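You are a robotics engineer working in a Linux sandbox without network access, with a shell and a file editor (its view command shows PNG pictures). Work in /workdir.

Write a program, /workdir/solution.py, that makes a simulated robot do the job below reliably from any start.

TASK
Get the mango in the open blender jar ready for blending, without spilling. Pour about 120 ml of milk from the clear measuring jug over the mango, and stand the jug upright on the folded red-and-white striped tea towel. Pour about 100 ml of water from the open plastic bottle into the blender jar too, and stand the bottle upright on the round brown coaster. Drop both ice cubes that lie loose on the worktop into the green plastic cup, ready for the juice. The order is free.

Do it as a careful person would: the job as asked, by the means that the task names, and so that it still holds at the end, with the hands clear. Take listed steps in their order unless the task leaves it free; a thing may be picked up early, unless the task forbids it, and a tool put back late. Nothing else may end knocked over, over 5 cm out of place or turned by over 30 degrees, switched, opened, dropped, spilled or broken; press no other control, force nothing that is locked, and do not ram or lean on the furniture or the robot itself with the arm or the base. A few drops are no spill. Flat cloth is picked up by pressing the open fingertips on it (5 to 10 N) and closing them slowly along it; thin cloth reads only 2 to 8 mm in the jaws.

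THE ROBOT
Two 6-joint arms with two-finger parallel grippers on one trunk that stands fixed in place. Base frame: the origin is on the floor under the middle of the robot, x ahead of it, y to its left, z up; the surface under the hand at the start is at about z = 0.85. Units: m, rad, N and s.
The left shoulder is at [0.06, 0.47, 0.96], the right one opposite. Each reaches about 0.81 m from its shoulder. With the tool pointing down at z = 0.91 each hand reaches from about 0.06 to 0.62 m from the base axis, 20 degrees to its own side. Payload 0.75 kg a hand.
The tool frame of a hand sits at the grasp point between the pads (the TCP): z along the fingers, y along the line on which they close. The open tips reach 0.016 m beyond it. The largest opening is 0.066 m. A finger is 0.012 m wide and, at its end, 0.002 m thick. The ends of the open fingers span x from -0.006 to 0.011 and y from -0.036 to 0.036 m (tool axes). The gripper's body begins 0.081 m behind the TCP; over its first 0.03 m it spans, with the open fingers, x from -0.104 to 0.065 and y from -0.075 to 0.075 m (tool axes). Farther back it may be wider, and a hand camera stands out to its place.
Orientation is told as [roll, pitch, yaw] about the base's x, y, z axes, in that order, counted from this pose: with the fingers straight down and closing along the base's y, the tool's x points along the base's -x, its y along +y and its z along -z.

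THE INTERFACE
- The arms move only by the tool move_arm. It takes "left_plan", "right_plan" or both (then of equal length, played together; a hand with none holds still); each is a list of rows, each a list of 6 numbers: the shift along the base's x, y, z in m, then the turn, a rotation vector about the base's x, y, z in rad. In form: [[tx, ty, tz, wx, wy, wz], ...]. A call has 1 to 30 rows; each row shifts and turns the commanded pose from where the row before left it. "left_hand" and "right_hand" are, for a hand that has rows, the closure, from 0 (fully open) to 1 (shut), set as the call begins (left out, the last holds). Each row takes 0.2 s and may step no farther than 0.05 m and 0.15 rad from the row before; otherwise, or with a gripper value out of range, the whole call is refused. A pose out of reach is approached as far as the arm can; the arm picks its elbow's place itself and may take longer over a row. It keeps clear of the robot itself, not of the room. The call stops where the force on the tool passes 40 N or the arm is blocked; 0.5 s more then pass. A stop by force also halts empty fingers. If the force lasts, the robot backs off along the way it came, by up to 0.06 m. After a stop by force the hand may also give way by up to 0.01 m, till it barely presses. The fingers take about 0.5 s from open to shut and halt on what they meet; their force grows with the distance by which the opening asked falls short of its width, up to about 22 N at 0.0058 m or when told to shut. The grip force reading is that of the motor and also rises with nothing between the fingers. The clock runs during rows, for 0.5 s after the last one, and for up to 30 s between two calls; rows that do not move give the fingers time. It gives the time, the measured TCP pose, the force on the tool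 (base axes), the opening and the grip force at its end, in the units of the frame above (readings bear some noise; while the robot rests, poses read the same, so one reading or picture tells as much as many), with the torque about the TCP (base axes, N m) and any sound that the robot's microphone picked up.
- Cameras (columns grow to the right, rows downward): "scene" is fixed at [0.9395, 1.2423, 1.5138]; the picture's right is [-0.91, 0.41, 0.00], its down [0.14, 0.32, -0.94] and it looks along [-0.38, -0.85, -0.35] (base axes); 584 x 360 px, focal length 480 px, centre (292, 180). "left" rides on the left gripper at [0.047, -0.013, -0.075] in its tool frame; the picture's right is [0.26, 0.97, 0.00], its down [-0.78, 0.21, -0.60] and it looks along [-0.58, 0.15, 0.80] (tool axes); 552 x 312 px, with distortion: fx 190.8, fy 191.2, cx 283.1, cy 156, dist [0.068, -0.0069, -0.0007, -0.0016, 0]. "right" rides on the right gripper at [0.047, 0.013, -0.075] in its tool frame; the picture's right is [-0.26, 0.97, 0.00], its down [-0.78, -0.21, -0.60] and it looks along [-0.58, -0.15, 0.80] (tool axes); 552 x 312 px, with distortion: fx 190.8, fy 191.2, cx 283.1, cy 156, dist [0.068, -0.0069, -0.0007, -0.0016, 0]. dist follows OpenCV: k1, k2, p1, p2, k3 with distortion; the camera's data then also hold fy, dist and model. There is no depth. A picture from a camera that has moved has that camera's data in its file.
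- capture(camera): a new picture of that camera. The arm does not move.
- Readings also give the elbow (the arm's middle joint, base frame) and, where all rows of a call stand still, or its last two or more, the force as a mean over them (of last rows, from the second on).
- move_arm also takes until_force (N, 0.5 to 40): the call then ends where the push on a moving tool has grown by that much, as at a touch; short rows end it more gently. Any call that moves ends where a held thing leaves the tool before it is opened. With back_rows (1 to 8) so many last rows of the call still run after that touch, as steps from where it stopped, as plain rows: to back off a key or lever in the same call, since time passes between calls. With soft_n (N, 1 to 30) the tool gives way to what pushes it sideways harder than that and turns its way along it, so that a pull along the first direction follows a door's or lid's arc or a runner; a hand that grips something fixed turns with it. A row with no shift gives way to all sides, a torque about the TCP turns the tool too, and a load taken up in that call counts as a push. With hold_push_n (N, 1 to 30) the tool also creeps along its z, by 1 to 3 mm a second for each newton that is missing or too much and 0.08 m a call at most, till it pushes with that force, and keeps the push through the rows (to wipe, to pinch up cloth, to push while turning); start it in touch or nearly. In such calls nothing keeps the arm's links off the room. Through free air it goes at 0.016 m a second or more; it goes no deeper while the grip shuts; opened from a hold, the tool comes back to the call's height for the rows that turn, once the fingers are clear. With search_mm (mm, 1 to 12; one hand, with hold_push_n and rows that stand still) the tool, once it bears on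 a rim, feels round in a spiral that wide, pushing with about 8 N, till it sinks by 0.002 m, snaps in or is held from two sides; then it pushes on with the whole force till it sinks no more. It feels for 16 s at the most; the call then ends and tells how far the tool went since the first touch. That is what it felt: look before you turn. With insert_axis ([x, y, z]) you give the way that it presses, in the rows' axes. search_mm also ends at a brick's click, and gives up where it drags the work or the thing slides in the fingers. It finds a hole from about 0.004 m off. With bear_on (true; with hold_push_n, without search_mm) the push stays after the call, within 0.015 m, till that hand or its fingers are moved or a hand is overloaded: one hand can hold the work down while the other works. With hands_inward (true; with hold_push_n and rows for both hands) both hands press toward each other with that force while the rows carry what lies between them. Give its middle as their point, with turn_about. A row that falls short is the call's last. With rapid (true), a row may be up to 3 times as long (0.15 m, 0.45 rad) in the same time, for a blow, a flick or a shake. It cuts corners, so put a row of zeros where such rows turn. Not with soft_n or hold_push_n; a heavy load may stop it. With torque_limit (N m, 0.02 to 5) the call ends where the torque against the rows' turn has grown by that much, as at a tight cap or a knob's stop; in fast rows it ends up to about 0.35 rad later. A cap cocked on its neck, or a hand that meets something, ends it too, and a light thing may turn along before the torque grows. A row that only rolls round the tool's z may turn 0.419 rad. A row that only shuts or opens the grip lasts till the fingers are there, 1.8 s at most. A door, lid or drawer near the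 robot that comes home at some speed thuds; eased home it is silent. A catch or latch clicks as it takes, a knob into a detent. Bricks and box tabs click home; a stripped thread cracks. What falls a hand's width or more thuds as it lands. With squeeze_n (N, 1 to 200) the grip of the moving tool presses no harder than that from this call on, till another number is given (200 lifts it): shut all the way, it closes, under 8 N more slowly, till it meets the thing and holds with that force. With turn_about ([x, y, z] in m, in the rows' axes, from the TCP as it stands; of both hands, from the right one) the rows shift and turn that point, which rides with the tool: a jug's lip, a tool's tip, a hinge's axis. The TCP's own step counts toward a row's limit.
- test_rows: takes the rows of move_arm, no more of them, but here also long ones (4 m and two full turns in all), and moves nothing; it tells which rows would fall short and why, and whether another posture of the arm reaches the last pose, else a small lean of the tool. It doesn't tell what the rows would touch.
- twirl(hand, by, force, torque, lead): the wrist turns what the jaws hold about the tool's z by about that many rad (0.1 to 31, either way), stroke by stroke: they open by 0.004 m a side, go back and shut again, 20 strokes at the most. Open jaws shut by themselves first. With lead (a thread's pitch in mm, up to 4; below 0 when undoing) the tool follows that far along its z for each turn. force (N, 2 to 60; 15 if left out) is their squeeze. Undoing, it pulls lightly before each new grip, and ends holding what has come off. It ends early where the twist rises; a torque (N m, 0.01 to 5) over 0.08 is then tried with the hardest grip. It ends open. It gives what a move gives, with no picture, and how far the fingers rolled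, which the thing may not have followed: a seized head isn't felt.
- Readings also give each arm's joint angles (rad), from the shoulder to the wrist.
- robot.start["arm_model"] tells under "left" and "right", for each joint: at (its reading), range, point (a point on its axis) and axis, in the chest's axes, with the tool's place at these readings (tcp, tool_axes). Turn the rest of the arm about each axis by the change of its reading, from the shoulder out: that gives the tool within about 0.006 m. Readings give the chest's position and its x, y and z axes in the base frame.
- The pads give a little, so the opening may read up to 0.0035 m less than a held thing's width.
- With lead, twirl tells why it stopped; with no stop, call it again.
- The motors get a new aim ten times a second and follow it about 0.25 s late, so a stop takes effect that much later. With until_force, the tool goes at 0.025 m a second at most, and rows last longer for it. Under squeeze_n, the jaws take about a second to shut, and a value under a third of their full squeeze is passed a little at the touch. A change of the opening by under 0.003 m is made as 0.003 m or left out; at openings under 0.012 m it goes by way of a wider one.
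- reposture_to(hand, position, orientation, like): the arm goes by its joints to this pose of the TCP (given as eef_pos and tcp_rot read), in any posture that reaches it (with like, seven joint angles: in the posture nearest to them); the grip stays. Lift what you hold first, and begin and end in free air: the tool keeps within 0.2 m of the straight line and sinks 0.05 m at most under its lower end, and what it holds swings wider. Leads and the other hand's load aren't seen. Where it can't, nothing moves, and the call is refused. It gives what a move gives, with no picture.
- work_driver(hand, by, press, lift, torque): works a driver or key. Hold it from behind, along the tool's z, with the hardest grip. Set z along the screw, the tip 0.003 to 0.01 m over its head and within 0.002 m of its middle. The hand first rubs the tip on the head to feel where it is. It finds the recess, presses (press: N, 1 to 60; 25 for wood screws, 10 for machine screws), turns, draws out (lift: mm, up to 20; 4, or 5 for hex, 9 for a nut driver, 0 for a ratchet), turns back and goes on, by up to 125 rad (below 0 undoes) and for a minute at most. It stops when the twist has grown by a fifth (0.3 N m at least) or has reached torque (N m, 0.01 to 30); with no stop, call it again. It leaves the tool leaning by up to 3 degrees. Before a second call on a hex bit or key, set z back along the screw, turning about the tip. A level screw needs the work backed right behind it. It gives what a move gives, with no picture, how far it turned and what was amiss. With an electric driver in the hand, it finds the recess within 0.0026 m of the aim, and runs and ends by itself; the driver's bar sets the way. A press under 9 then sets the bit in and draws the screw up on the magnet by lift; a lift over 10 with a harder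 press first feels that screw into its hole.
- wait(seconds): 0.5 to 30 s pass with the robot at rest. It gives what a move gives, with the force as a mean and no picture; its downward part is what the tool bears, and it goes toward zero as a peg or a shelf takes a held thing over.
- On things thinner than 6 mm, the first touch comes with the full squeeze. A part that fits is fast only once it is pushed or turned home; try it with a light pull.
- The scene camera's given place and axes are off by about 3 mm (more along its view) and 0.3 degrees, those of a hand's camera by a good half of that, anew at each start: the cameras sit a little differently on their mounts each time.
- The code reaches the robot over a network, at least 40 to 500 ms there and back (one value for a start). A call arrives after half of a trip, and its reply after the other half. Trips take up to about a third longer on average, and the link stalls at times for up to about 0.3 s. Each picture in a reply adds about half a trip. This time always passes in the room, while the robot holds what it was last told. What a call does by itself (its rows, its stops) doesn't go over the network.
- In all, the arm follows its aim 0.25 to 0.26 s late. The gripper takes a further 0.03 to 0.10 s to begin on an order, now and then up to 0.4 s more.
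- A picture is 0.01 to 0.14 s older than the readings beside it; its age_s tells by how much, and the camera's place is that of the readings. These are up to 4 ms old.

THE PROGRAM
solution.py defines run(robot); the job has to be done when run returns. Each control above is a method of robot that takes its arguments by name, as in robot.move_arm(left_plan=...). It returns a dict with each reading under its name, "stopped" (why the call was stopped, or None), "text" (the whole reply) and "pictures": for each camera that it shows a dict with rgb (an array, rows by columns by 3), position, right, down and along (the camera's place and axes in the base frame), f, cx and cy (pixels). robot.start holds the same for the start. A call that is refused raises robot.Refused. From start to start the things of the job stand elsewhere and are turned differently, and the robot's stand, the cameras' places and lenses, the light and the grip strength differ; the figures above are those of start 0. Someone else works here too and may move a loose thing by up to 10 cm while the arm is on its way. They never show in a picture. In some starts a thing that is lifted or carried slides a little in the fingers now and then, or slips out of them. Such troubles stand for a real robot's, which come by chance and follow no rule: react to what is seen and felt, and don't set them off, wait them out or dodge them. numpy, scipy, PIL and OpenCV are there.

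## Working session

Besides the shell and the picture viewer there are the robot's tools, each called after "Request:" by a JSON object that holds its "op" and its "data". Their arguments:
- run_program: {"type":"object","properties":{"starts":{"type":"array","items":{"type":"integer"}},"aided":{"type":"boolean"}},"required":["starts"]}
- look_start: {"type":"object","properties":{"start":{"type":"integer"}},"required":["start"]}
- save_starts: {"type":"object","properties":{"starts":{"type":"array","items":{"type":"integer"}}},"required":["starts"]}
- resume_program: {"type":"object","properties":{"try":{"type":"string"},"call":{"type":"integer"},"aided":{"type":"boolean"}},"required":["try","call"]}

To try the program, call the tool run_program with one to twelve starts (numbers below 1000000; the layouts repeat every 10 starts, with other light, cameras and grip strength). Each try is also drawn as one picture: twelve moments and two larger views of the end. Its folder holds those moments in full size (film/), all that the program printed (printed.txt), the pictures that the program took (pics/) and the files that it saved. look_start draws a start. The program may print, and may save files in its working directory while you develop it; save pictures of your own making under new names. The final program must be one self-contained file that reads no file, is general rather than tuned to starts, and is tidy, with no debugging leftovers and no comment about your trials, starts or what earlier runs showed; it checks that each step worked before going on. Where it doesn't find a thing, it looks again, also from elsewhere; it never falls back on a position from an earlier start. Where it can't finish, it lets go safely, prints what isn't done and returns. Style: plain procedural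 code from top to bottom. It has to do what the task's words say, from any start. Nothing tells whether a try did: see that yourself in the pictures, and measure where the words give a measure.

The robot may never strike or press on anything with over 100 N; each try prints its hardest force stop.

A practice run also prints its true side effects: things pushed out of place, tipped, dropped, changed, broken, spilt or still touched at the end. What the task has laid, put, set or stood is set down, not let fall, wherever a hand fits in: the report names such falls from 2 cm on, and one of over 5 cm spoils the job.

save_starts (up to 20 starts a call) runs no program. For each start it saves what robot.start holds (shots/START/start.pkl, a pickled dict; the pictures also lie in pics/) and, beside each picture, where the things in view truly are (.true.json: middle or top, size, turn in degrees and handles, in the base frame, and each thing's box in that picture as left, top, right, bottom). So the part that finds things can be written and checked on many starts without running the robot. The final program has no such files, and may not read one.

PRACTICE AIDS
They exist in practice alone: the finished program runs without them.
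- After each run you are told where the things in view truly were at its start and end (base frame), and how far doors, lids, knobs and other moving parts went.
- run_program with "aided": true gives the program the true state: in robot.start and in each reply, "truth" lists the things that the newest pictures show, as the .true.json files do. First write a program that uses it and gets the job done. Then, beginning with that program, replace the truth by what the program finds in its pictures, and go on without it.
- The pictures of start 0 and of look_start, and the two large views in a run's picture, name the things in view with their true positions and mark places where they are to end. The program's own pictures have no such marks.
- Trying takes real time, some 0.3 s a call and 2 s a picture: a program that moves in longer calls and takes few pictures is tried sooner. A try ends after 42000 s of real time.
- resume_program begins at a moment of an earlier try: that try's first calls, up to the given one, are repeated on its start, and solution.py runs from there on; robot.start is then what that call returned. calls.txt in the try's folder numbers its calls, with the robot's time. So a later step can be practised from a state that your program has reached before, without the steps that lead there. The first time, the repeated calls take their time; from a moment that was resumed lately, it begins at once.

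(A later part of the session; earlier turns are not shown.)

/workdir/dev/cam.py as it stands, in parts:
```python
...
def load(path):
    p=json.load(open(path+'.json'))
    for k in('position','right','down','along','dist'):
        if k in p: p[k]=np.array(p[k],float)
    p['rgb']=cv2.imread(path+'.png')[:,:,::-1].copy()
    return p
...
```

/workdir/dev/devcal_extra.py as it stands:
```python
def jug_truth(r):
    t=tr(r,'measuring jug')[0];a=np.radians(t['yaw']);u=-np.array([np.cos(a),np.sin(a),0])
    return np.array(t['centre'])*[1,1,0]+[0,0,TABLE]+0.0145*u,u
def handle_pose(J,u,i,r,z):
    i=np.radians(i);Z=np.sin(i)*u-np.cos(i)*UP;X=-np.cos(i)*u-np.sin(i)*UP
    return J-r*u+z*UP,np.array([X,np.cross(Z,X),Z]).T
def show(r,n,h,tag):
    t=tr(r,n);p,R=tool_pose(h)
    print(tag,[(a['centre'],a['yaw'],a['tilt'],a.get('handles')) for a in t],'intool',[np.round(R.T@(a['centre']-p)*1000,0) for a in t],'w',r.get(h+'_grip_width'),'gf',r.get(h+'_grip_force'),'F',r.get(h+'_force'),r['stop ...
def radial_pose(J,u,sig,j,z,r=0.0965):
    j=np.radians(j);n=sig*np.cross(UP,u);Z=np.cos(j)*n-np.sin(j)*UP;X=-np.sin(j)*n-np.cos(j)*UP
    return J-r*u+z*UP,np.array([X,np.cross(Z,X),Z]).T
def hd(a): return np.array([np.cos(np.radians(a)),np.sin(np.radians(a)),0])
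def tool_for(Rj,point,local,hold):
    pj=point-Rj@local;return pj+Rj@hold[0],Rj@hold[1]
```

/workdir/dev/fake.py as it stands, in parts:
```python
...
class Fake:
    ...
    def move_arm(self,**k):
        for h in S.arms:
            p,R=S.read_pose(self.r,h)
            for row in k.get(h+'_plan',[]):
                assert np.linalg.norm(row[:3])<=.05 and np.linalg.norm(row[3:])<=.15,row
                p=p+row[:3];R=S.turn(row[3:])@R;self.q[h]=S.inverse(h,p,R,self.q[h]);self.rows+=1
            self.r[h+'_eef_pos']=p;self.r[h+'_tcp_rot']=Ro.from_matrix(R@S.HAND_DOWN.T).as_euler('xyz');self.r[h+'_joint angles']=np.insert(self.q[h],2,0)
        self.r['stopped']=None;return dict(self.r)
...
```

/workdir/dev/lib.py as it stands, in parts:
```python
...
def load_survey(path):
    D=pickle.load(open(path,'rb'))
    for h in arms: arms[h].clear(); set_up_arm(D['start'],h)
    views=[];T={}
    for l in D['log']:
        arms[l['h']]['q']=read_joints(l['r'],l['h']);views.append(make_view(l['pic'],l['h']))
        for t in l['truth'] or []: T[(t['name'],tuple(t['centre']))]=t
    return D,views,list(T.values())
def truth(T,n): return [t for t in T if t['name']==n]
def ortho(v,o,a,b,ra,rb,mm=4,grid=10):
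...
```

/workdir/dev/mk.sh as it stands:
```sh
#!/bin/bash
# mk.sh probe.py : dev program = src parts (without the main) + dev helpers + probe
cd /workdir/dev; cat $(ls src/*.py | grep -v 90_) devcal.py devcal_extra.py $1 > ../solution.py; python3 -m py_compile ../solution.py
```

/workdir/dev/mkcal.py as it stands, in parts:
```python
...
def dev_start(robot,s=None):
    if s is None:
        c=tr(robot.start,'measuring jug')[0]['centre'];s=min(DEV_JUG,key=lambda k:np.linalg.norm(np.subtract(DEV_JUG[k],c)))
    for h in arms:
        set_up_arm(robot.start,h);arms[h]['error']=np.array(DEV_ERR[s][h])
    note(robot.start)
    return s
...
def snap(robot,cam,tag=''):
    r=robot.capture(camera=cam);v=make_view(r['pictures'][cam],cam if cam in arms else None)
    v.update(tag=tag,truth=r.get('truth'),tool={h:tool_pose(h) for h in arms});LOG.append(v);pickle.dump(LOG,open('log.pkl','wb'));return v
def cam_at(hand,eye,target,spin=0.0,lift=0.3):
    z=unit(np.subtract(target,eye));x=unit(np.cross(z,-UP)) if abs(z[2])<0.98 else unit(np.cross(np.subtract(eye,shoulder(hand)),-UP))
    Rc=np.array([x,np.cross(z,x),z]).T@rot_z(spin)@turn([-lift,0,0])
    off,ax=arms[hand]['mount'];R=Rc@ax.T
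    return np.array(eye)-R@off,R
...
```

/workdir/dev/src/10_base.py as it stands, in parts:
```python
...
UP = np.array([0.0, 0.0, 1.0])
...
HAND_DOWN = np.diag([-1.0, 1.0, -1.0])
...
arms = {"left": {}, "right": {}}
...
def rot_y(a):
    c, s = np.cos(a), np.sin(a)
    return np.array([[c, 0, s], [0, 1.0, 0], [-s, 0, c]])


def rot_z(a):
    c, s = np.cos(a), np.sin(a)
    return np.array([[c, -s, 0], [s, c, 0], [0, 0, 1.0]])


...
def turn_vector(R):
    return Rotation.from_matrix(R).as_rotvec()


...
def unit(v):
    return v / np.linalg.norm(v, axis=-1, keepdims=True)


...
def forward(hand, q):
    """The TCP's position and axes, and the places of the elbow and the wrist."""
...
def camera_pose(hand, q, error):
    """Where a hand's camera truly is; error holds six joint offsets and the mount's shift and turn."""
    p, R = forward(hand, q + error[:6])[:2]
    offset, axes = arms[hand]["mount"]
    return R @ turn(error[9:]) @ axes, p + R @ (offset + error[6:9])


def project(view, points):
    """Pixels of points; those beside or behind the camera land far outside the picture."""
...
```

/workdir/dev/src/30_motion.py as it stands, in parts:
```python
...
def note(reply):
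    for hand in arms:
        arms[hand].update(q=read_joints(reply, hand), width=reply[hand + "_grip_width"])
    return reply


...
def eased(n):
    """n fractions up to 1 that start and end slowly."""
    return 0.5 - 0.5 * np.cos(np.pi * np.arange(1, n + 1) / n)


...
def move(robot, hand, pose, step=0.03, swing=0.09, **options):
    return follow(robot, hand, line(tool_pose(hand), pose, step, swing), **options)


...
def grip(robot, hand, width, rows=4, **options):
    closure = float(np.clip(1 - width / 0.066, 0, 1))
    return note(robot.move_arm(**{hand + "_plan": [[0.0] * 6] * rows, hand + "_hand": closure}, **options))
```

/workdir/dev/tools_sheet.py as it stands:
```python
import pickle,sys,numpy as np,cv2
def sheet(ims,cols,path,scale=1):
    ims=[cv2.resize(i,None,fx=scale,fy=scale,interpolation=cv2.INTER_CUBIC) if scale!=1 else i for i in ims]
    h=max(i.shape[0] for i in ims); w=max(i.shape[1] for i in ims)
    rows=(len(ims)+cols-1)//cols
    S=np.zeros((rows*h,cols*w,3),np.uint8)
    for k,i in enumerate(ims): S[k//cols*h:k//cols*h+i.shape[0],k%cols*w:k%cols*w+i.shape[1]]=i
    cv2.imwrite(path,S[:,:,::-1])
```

View /workdir/tmp/a.png

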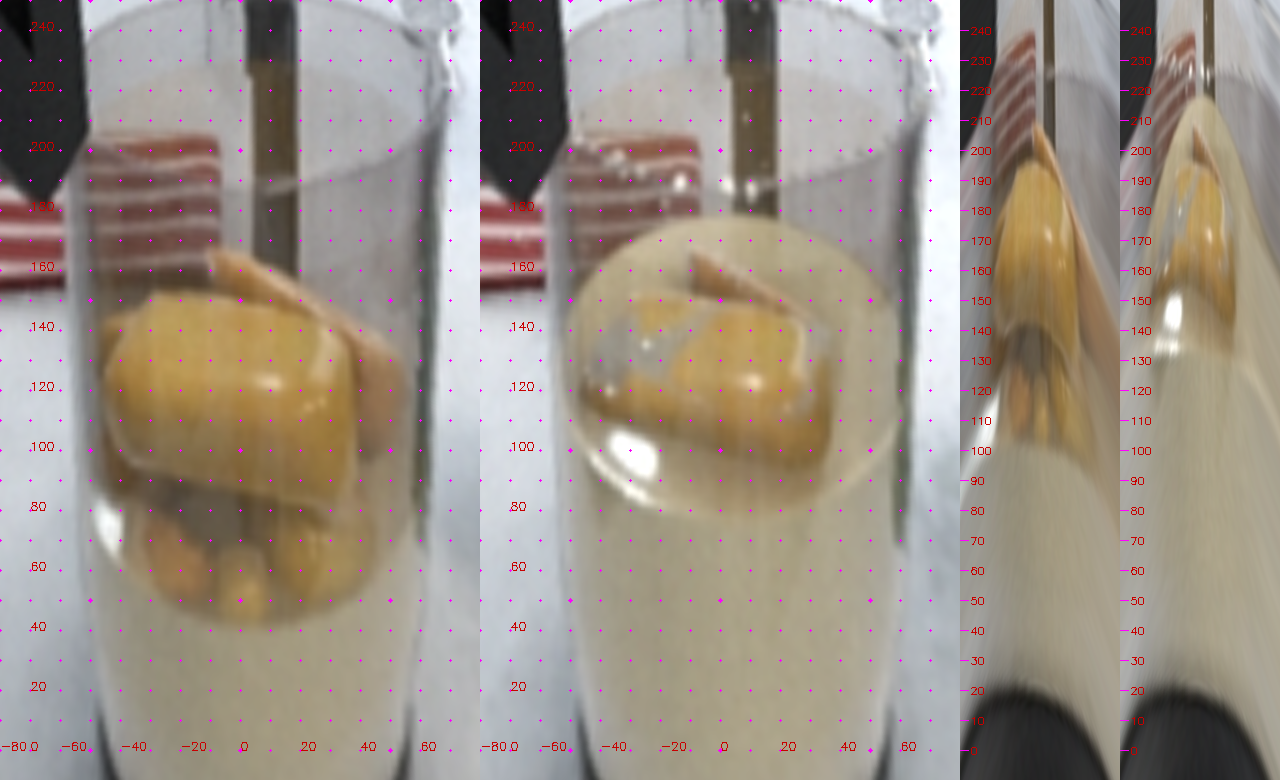

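```bash
cd /workdir/dev; cat > t2.py <<'E'
from lib import *
exec(open('devcal_extra.py').read());tr=lambda r,n:truth(r['truth'],n)
L=pickle.load(open('../runs/005_start7/log.pkl','rb'))
for i,v in enumerate(L): print(i,v['hand'],v['tag'],v['t'])
J,u=jug_truth(L[0]);ims=[]
for i in range(len(L)):
    v=L[i]
    if v['hand']!='right':continue
    d=unit((v['t']-J)*[1,1,0]);a=np.cross(UP,d)
    ims.append(ortho(v,J,a,UP,(-80,80),(-30,170),2,10))
sheet(ims[:8],4,'../tmp/a.png',1)
E
python3 t2.py
```

```text
0 right  [ 0.2144 -0.3586  1.1188]
1 right  [ 0.2016 -0.3657  1.0002]
2 right  [ 0.2032 -0.3646  0.9515]
3 right  [ 0.2934 -0.4162  0.9752]
4 right  [ 0.1878 -0.2974  1.0304]
5 right  [ 0.2718 -0.3055  1.1604]
6 right  [ 0.2667 -0.2309  1.1979]
7 right  [ 0.3388 -0.2447  1.2191]
8 right  [ 0.2583 -0.4594  1.2323]
9 left  [0.202  0.3345 1.1494]
10 left  [0.1932 0.3426 1.05  ]
11 left  [0.193  0.3425 0.9834]
12 left  [0.3083 0.3674 0.9993]
13 left  [0.2805 0.3226 1.1993]
14 left  [0.4551 0.2549 1.1991]
```

View /workdir/tmp/a.png

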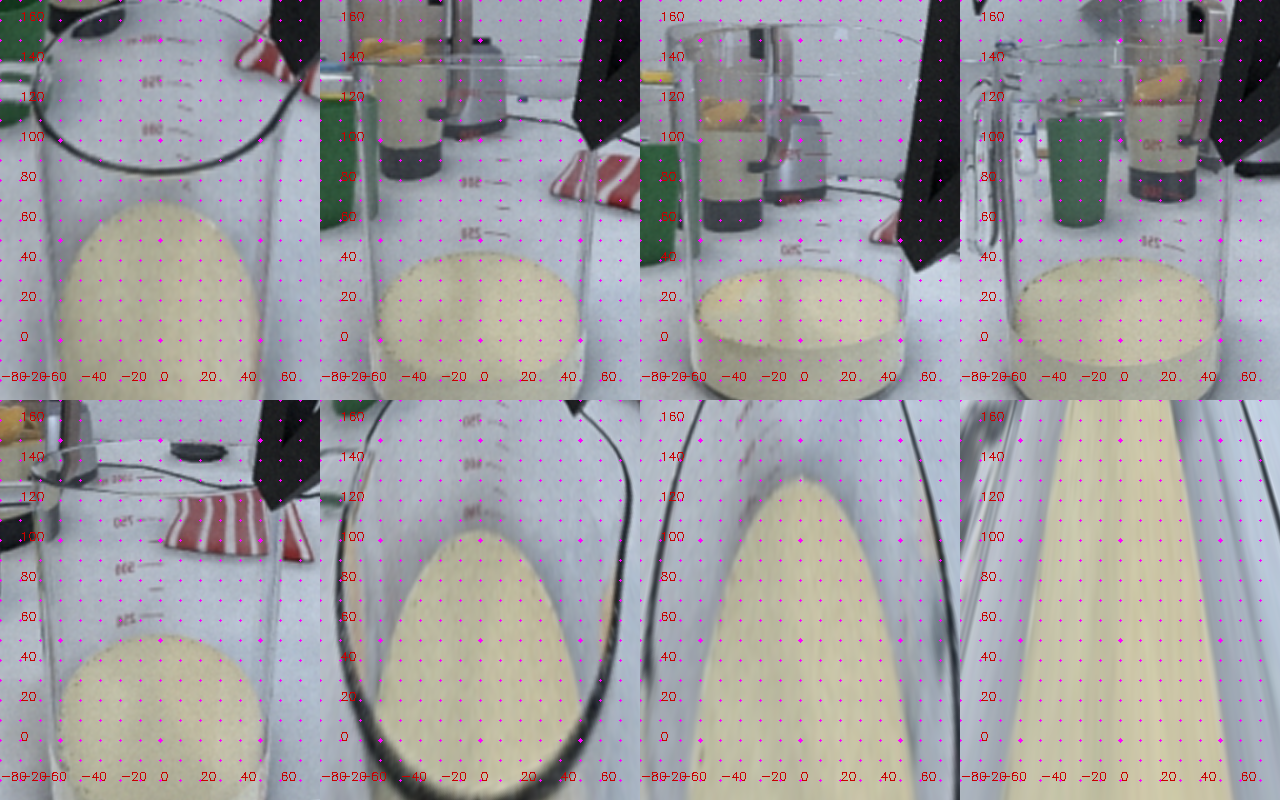

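```bash
cd /workdir/dev; cat > t2.py <<'E'
from lib import *
E,TT=pickle.load(open('layouts.pkl','rb'))
ims=[]
for s in range(10):
    D,V,T=load_survey(f'../runs/004_start{s}/cal.pkl')
    c=np.array(truth(T,'blender jar')[0]['centre'])*[1,1,0]+[0,.026,.85]
    print(s,sorted([(tuple(np.round((t['centre']-c)*1000).astype(int).tolist()),t['size'],t['tilt']) for t in truth(T,'mango piece')],key=lambda a:a[0][2]))
    best=[]
    for v in V:
        v['R'],v['t']=camera_pose(v['hand'],v['q'],np.array(E[s][v['hand']]))
    v=[v for v in V if v['hand']=='left'][3]
    def sc(v):
        u=project(v,c+[[0,0,.05],[0,0,.2]]);return -np.abs(u[:,0]-283).max()-300*((u[:,1]<5)|(u[:,1]>305)).any()
    v=max(V,key=sc)
    d=unit((v['t']-c)*[1,1,0]);a=np.cross(UP,d)
    ims.append(ortho(v,c,a,UP,(-80,80),(-30,250),1.5,0))
sheet(ims,5,'../tmp/a.png',1)
E
python3 t2.py
```

```text
0 [((-24, 13, 102), [0.073, 0.043, 0.032], 38), ((0, 46, 107), [0.028, 0.019, 0.013], 90), ((23, -7, 109), [0.073, 0.043, 0.032], 6), ((16, 40, 110), [0.03, 0.019, 0.013], 130), ((-14, -18, 125), [0.078, 0.046, 0.032], 39), ((47, -12, 126), [0.03, 0.019, 0.013], 98), ((5, 18, 139), [0.078, 0.046, 0.032], 11)]
1 [((-24, 13, 102), [0.073, 0.043, 0.032], 38), ((0, 46, 107), [0.028, 0.019, 0.013], 90), ((23, -7, 109), [0.073, 0.043, 0.032], 6), ((16, 40, 110), [0.03, 0.019, 0.013], 130), ((-14, -18, 125), [0.078, 0.046, 0.032], 39), ((47, -12, 126), [0.03, 0.019, 0.013], 98), ((5, 18, 139), [0.078, 0.046, 0.032], 11)]
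2 [((-24, 13, 102), [0.073, 0.043, 0.032], 38), ((0, 46, 107), [0.028, 0.019, 0.013], 90), ((23, -7, 109), [0.073, 0.043, 0.032], 6), ((16, 40, 110), [0.03, 0.019, 0.013], 130), ((-14, -18, 125), [0.078, 0.046, 0.032], 39), ((47, -12, 126), [0.03, 0.019, 0.013], 98), ((5, 18, 139), [0.078, 0.046, 0.032], 11)]
3 [((-24, 13, 102), [0.073, 0.043, 0.032], 38), ((0, 46, 107), [0.028, 0.019, 0.013], 90), ((23, -7, 109), [0.073, 0.043, 0.032], 6), ((16, 40, 110), [0.03, 0.019, 0.013], 130), ((-14, -18, 125), [0.078, 0.046, 0.032], 39), ((47, -12, 126), [0.03, 0.019, 0.013], 98), ((5, 18, 139), [0.078, 0.046, 0.032], 11)]
4 [((-24, 13, 102), [0.073, 0.043, 0.032], 38), ((23, -7, 109), [0.073, 0.043, 0.032], 6), ((16, 40, 110), [0.03, 0.019, 0.013], 130), ((-14, -18, 125), [0.078, 0.046, 0.032], 39), ((5, 18, 139), [0.078, 0.046, 0.032], 11)]
5 [((-24, 13, 102), [0.073, 0.043, 0.032], 38), ((0, 46, 107), [0.028, 0.019, 0.013], 90), ((23, -7, 109), [0.073, 0.043, 0.032], 6), ((16, 40, 110), [0.03, 0.019, 0.013], 130), ((-14, -18, 125), [0.078, 0.046, 0.032], 39), ((47, -12, 126), [0.03, 0.019, 0.013], 98), ((5, 18, 139), [0.078, 0.046, 0.032], 11)]
6 [((-24, 13, 102), [0.073, 0.043, 0.032], 38), ((0, 46, 107), [0.028, 0.019, 0.013], 90), ((23, -7, 109), [0.073, 0.043, 0.032], 6), ((16, 40, 110), [0.03, 0.019, 0.013], 130), ((-14, -18, 125), [0.078, 0.046, 0.032], 39), ((47, -12, 126), [0.03, 0.019, 0.013], 98), ((5, 18, 139), [0.078, 0.046, 0.032], 11)]
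7 [((-24, 13, 102), [0.073, 0.043, 0.032], 38), ((0, 46, 107), [0.028, 0.019, 0.013], 90), ((23, -7, 109), [0.073, 0.043, 0.032], 6), ((16, 40, 110), [0.03, 0.019, 0.013], 130), ((-14, -18, 125), [0.078, 0.046, 0.032], 39), ((5, 18, 139), [0.078, 0.046, 0.032], 11)]
8 [((106, 697, 17), [0.042, 0.03, 0.022], 22), ((-24, 13, 102), [0.073, 0.043, 0.032], 38), ((0, 46, 107), [0.028, 0.019, 0.013], 90), ((23, -7, 109), [0.073, 0.043, 0.032], 6), ((16, 40, 110), [0.03, 0.019, 0.013], 130), ((-14, -18, 125), [0.078, 0.046, 0.032], 39), ((47, -12, 126), [0.03, 0.019, 0.013], 98), ((5, 18, 139), [0.078, 0.046, 0.032], 11)]
9 [((-24, 13, 102), [0.073, 0.043, 0.032], 38), ((0, 46, 107), [0.028, 0.019, 0.013], 90), ((23, -7, 109), [0.073, 0.043, 0.032], 6), ((16, 40, 110), [0.03, 0.019, 0.013], 130), ((-14, -18, 125), [0.078, 0.046, 0.032], 39), ((47, -12, 126), [0.03, 0.019, 0.013], 98), ((5, 18, 139), [0.078, 0.046, 0.032], 11)]
```

View /workdir/tmp/a.png

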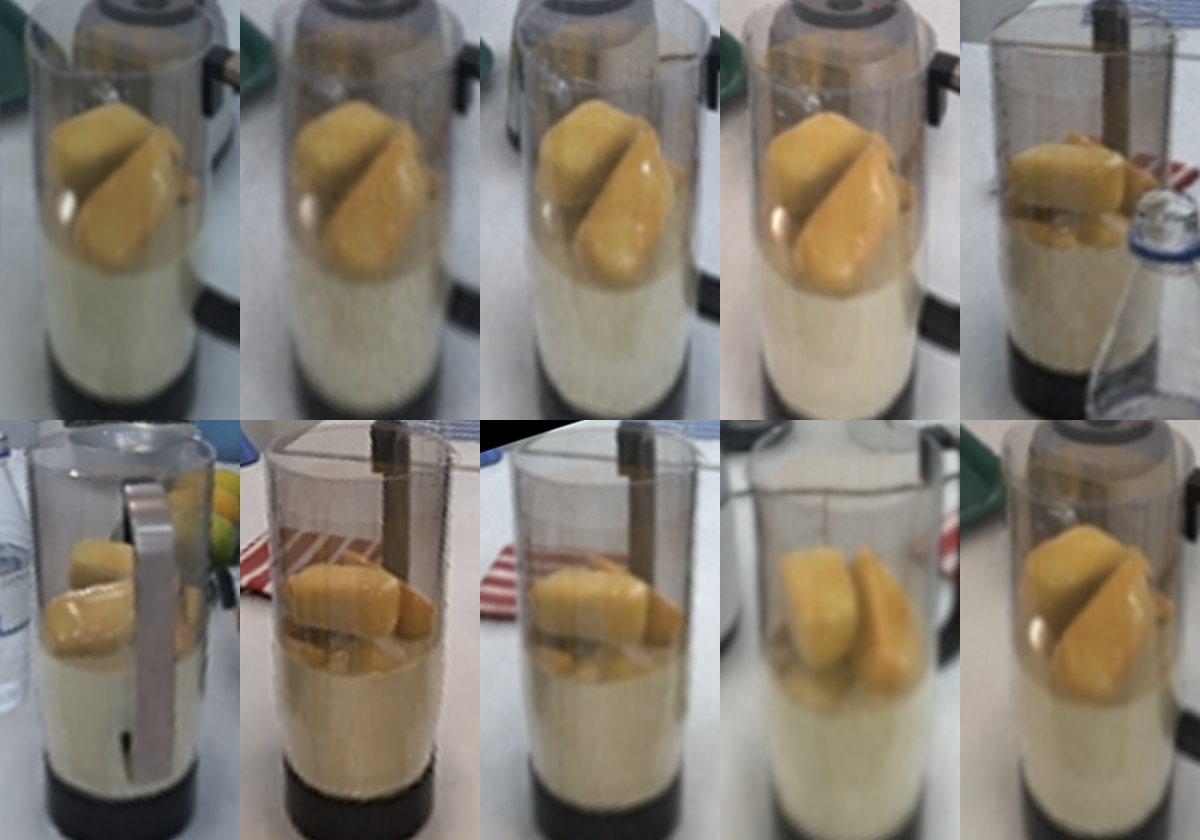

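```bash
cd /workdir/dev
cat > p4.py <<'E'
def jmove(robot,h,qg,step=0.1):
    q0=arms[h]['q'];qg=np.array(qg);n=int(np.ceil(1.57*np.abs(qg-q0).max()/step))
    while True:
        read=[forward(h,q0+f*(qg-q0))[:2] for f in np.r_[0,eased(n)]]
        rows=[np.r_[b[0]-a[0],turn_vector(b[1]@a[1].T)] for a,b in zip(read,read[1:])]
        if max(np.linalg.norm(r[:3]) for r in rows)<.045 and max(np.linalg.norm(r[3:]) for r in rows)<.14:break
        n+=2
    rows=[r.tolist() for r in rows]+[[0]*6]
    for k in range(0,len(rows),30): r=note(robot.move_arm(**{h+'_plan':rows[k:k+30]}))
    print('jmove',qg,'->',np.delete(r[h+'_joint angles'],2),len(rows),r['time_s'],r['stopped'],r[h+'_force'])
def run(robot):
    dev_start(robot);h='right'
    P=np.array([0.36,-0.03,1.25])
    move(robot,'left',cam_at('left',[0.36,0.25,1.25],P,0,0.0))
    for R in[rot_z(0)@HAND_DOWN,rot_z(np.pi/2)@HAND_DOWN]:
        move(robot,h,(P-[0,0,.08],R));snap(robot,'left')
    grip(robot,h,0.01);snap(robot,'left');snap(robot,h);grip(robot,h,0.066)
    R=rot_z(np.pi/2)@rot_y(-np.pi/2)@HAND_DOWN
    move(robot,h,(P+[0,0.03,0],R));snap(robot,'left')
    move(robot,'left',(np.array([.3,.47,1.16]),HAND_DOWN))
    for q in[[.6,-.4,1.9,0,.8,0],[.6,-.4,1.9,0,-.6,0],[.6,-.4,1.9,.5,.6,-.3],[.6,-.4,1.9,-.7,-.6,.9],[.8,0,1.4,.8,.7,-.5],[.5,-.5,2.0,1.2,-.5,-1.0],[.8,0,1.4,-.5,.7,1.0]]:
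        jmove(robot,h,q)
    for q in[[.6,-.4,1.9,-.7,-.6,.9],[.8,0,1.4,.8,.7,-.5],[.8,0,1.4,.8,.8,-.5]]:
        p,R=forward(h,np.array(q))[:2]
        try:
            r=note(robot.reposture_to(hand=h,position=p.tolist(),orientation=Rotation.from_matrix(R@HAND_DOWN.T).as_euler('xyz').tolist(),like=np.insert(q,2,0).tolist()))
            print('repost',q,np.delete(r[h+'_joint angles'],2),r['time_s'],r['text'][:200])
        except robot.Refused as e:print(e)
E
./mk.sh p4.py; python3 fake.py 7 2>&1 | tail -12
```

```text
Traceback (most recent call last):
  File "/workdir/dev/fake.py", line 21, in <module>
    f=Fake();S.run(f);print('rows',f.rows)
             ~~~~~^^^
  File "/workdir/solution.py", line 421, in run
    move(robot,h,(P-[0,0,.08],R));snap(robot,'left')
    ~~~~^^^^^^^^^^^^^^^^^^^^^^^^^
  File "/workdir/solution.py", line 353, in move
    return follow(robot, hand, line(tool_pose(hand), pose, step, swing), **options)
  File "/workdir/solution.py", line 341, in follow
    raise Trouble(f"the {hand} arm can't reach that far")
sol.Trouble: the right arm can't reach that far
```

Request:
{"op": "run_program", "data": {"starts": [7], "aided": true}}

```text
start 7: the program crashed; ended at 9 s after 2 calls; force stops 0; side effects: none; picture: runs/009_start7/film.png
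truly, at the start (base frame, m): measuring jug middle [0.352, -0.216, 0.922], turned 130.0 degrees; blender jar middle [0.53, 0.026, 0.966], turned -90.0 degrees; folded tea towel middle [0.661, -0.212, 0.858], turned 98.0 degrees; water bottle middle [0.338, 0.222, 0.956], turned -136.0 degrees; coaster middle [0.413, 0.404, 0.853], turned 92.0 degrees; ice cube middle [0.359, 0.084, 0.861], turned 13.0 degrees; plastic cup middle [0.392, -0.016, 0.9], turned -178.0 degrees; tea strainer middle [0.4, -0.45, 0.874], turned -90.0 degrees; spoon middle [0.34, 0.75, 0.859], turned -90.0 degrees; drinking glass middle [0.59, -0.42, 0.912], turned -50.0 degrees; drinking glass middle [0.6, -0.55, 0.912], turned -30.0 degrees
truly, at the end (base frame, m): measuring jug middle [0.352, -0.216, 0.922], turned 130.0 degrees; blender jar middle [0.53, 0.026, 0.966], turned -90.0 degrees; folded tea towel middle [0.661, -0.212, 0.858], turned 98.0 degrees; water bottle middle [0.338, 0.222, 0.956], turned -136.0 degrees; coaster middle [0.413, 0.404, 0.853], turned 92.0 degrees; ice cube middle [0.359, 0.084, 0.861], turned 13.0 degrees; plastic cup middle [0.392, -0.016, 0.9], turned -178.0 degrees; tea strainer middle [0.4, -0.45, 0.874], turned -90.0 degrees; mango piece middle [0.535, 0.07, 0.989], turned -16.0 degrees; mango piece middle [0.516, 0.034, 0.975], turned -21.0 degrees; mango piece middle [0.506, 0.065, 0.952], turned -101.0 degrees; drinking glass middle [0.59, -0.42, 0.912], turned -50.0 degrees; drinking glass middle [0.6, -0.55, 0.912], turned -30.0 degrees; blender speed dial middle [0.645, 0.15, 0.936], turned to 0.0 degrees (shut 0.0, open 120.0)
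truly, parts that move: blender speed dial turns from 0 (shut) to 120 (open) degrees: 0 at the start, 0 to 0 on the way, 0 at the end
Traceback (most recent call last):
  File "solution.py", line 421, in run
    move(robot,h,(P-[0,0,.08],R));snap(robot,'left')
    ~~~~^^^^^^^^^^^^^^^^^^^^^^^^^
  File "solution.py", line 353, in move
    return follow(robot, hand, line(tool_pose(hand), pose, step, swing), **options)
  File "solution.py", line 341, in follow
    raise Trouble(f"the {hand} arm can't reach that far")
<run_path>.Trouble: the right arm can't reach that far
```

```bash
cd /workdir/dev; sed -i 's/P=np.array(\[0.36,-0.03,1.25\])/P=np.array([0.26,-0.12,1.20])/; s/\[0.36,0.25,1.25\]/[0.26,0.14,1.20]/; s/(P-\[0,0,.08\],R)/(P-[0,0,.07],R)/; s/R=rot_z(np.pi\/2)@rot_y(-np.pi\/2)@HAND_DOWN/R=rot_z(np.pi\/2)@rot_y(-1.5)@HAND_DOWN/' p4.py; ./mk.sh p4.py; python3 fake.py 7 2>&1 | tail -12
```

```text
jmove [ 0.6 -0.4  1.9 -0.7 -0.6  0.9] -> [ 0.6 -0.4  1.9 -0.7 -0.6  0.9] 20 0.0 None [0.6, -0.2, 0.0]
jmove [ 0.8  0.   1.4  0.8  0.7 -0.5] -> [ 0.8  0.   1.4  0.8  0.7 -0.5] 25 0.0 None [0.6, -0.2, 0.0]
jmove [ 0.5 -0.5  2.   1.2 -0.5 -1. ] -> [ 0.5 -0.5  2.   1.2 -0.5 -1. ] 20 0.0 None [0.6, -0.2, 0.0]
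jmove [ 0.8  0.   1.4 -0.5  0.7  1. ] -> [ 0.8 -0.   1.4 -0.5  0.7  1. ] 33 0.0 None [0.6, -0.2, 0.0]
Traceback (most recent call last):
  File "/workdir/dev/fake.py", line 21, in <module>
    f=Fake();S.run(f);print('rows',f.rows)
             ~~~~~^^^
  File "/workdir/solution.py", line 431, in run
    r=note(robot.reposture_to(hand=h,position=p.tolist(),orientation=Rotation.from_matrix(R@HAND_DOWN.T).as_euler('xyz').tolist(),like=np.insert(q,2,0).tolist()))
           ^^^^^^^^^^^^^^^^^^
AttributeError: 'Fake' object has no attribute 'reposture_to'
```

Request:
{"op": "run_program", "data": {"starts": [7], "aided": true}}

```text
start 7: the program ran to its end; ended at 89 s after 25 calls; force stops 0; side effects: none; picture: runs/010_start7/film.png
truly, at the start (base frame, m): measuring jug middle [0.352, -0.216, 0.922], turned 130.0 degrees; blender jar middle [0.53, 0.026, 0.966], turned -90.0 degrees; folded tea towel middle [0.661, -0.212, 0.858], turned 98.0 degrees; water bottle middle [0.338, 0.222, 0.956], turned -136.0 degrees; coaster middle [0.413, 0.404, 0.853], turned 92.0 degrees; ice cube middle [0.359, 0.084, 0.861], turned 13.0 degrees; plastic cup middle [0.392, -0.016, 0.9], turned -178.0 degrees; tea strainer middle [0.4, -0.45, 0.874], turned -90.0 degrees; spoon middle [0.34, 0.75, 0.859], turned -90.0 degrees; drinking glass middle [0.59, -0.42, 0.912], turned -50.0 degrees; drinking glass middle [0.6, -0.55, 0.912], turned -30.0 degrees
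truly, at the end (base frame, m): measuring jug middle [0.352, -0.216, 0.922], turned 130.0 degrees; blender jar middle [0.53, 0.026, 0.966], turned -90.0 degrees; folded tea towel middle [0.661, -0.212, 0.858], turned 98.0 degrees; water bottle middle [0.338, 0.222, 0.956], turned -136.0 degrees; coaster middle [0.413, 0.404, 0.853], turned 92.0 degrees; plastic cup middle [0.392, -0.016, 0.9], turned -178.0 degrees; mango piece middle [0.516, 0.034, 0.975], turned -21.0 degrees; mango piece middle [0.535, 0.07, 0.989], turned -16.0 degrees; mango piece middle [0.506, 0.065, 0.952], turned -101.0 degrees; mango piece middle [0.553, 0.045, 0.959], turned -100.0 degrees; mango piece middle [0.577, 0.04, 0.976], turned 80.0 degrees
jmove [ 0.6 -0.4  1.9  0.   0.8  0. ] -> [ 0.595 -0.396  1.909  0.01   0.812 -0.024] 29 49.4 None [1.6, 2.2, -7.0]
jmove [ 0.6 -0.4  1.9  0.  -0.6  0. ] -> [ 0.6   -0.387  1.864  0.014 -0.604 -0.012] 24 55.1 None [-7.4, -4.2, -4.4]
jmove [ 0.6 -0.4  1.9  0.5  0.6 -0.3] -> [ 0.6   -0.386  1.897  0.49   0.59  -0.284] 20 60.0 None [9.2, 7.0, 6.2]
jmove [ 0.6 -0.4  1.9 -0.7 -0.6  0.9] -> [ 0.604 -0.387  1.897 -0.695 -0.6    0.89 ] 20 64.9 None [2.1, 3.9, -0.3]
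jmove [ 0.8  0.   1.4  0.8  0.7 -0.5] -> [ 0.806 -0.03   1.426  0.794  0.691 -0.494] 25 70.8 None [-11.2, -9.2, -9.6]
jmove [ 0.5 -0.5  2.   1.2 -0.5 -1. ] -> [ 0.494 -0.475  1.983  1.19  -0.478 -0.997] 20 75.7 None [10.9, 6.1, 6.9]
jmove [ 0.8  0.   1.4 -0.5  0.7  1. ] -> [ 0.627 -0.311  1.775  1.007 -0.028 -0.688] 33 81.1 None [-9.2, -5.8, -1.4]
repost [0.6, -0.4, 1.9, -0.7, -0.6, 0.9] [ 0.6   -0.372  1.897 -0.698 -0.599  0.897] 84.6 time_s: 84.6
left_eef_pos: [0.3012, 0.4641, 1.1675]
left_tcp_rot: [-0.026, -0.031, 0.012]
left_force: [-8.2, -0.8, -9.2]
left_moment: [-0.1, -0.39, 0.01]
left_grip_width: 0.066
left_grip_force: 0.0
le
repost [0.8, 0, 1.4, 0.8, 0.7, -0.5] [ 0.798  0.005  1.41   0.787  0.702 -0.49 ] 87.3 time_s: 87.3
left_eef_pos: [0.3012, 0.4642, 1.1675]
left_tcp_rot: [-0.026, -0.031, 0.012]
left_force: [-8.3, -1.4, -11.5]
left_moment: [-0.09, -0.43, 0.03]
left_grip_width: 0.066
left_grip_force: 0.1

repost [0.8, 0, 1.4, 0.8, 0.8, -0.5] [ 0.798  0.005  1.41   0.794  0.796 -0.497] 88.6 time_s: 88.6
left_eef_pos: [0.3012, 0.4641, 1.1675]
left_tcp_rot: [-0.026, -0.031, 0.012]
left_force: [-7.9, -0.8, -9.9]
left_moment: [-0.1, -0.46, 0.02]
left_grip_width: 0.066
left_grip_force: 0.2
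le
```

```bash
cd /workdir/dev
cat > t2.py <<'E'
from lib import *
L=pickle.load(open('../runs/010_start7/log.pkl','rb'))
ims=[]
for i,(a,b) in zip((0,1,2,4),((0,2),(1,2),(1,2),(1,0))):
    v=L[i];p,R=v['tool']['right']
    im=ortho(v,p,R[:,a],-R[:,b],(-130,130),(-30,230) if b==2 else (-130,130),2,10);ims.append(np.clip(im.astype(float)*1.0,0,255).astype(np.uint8))
g=lambda im:(255*(im/255.)**.5).astype(np.uint8)
sheet([g(i) for i in ims],2,'../tmp/a.png',1)
E
python3 t2.py
```

```text
(no output)
```

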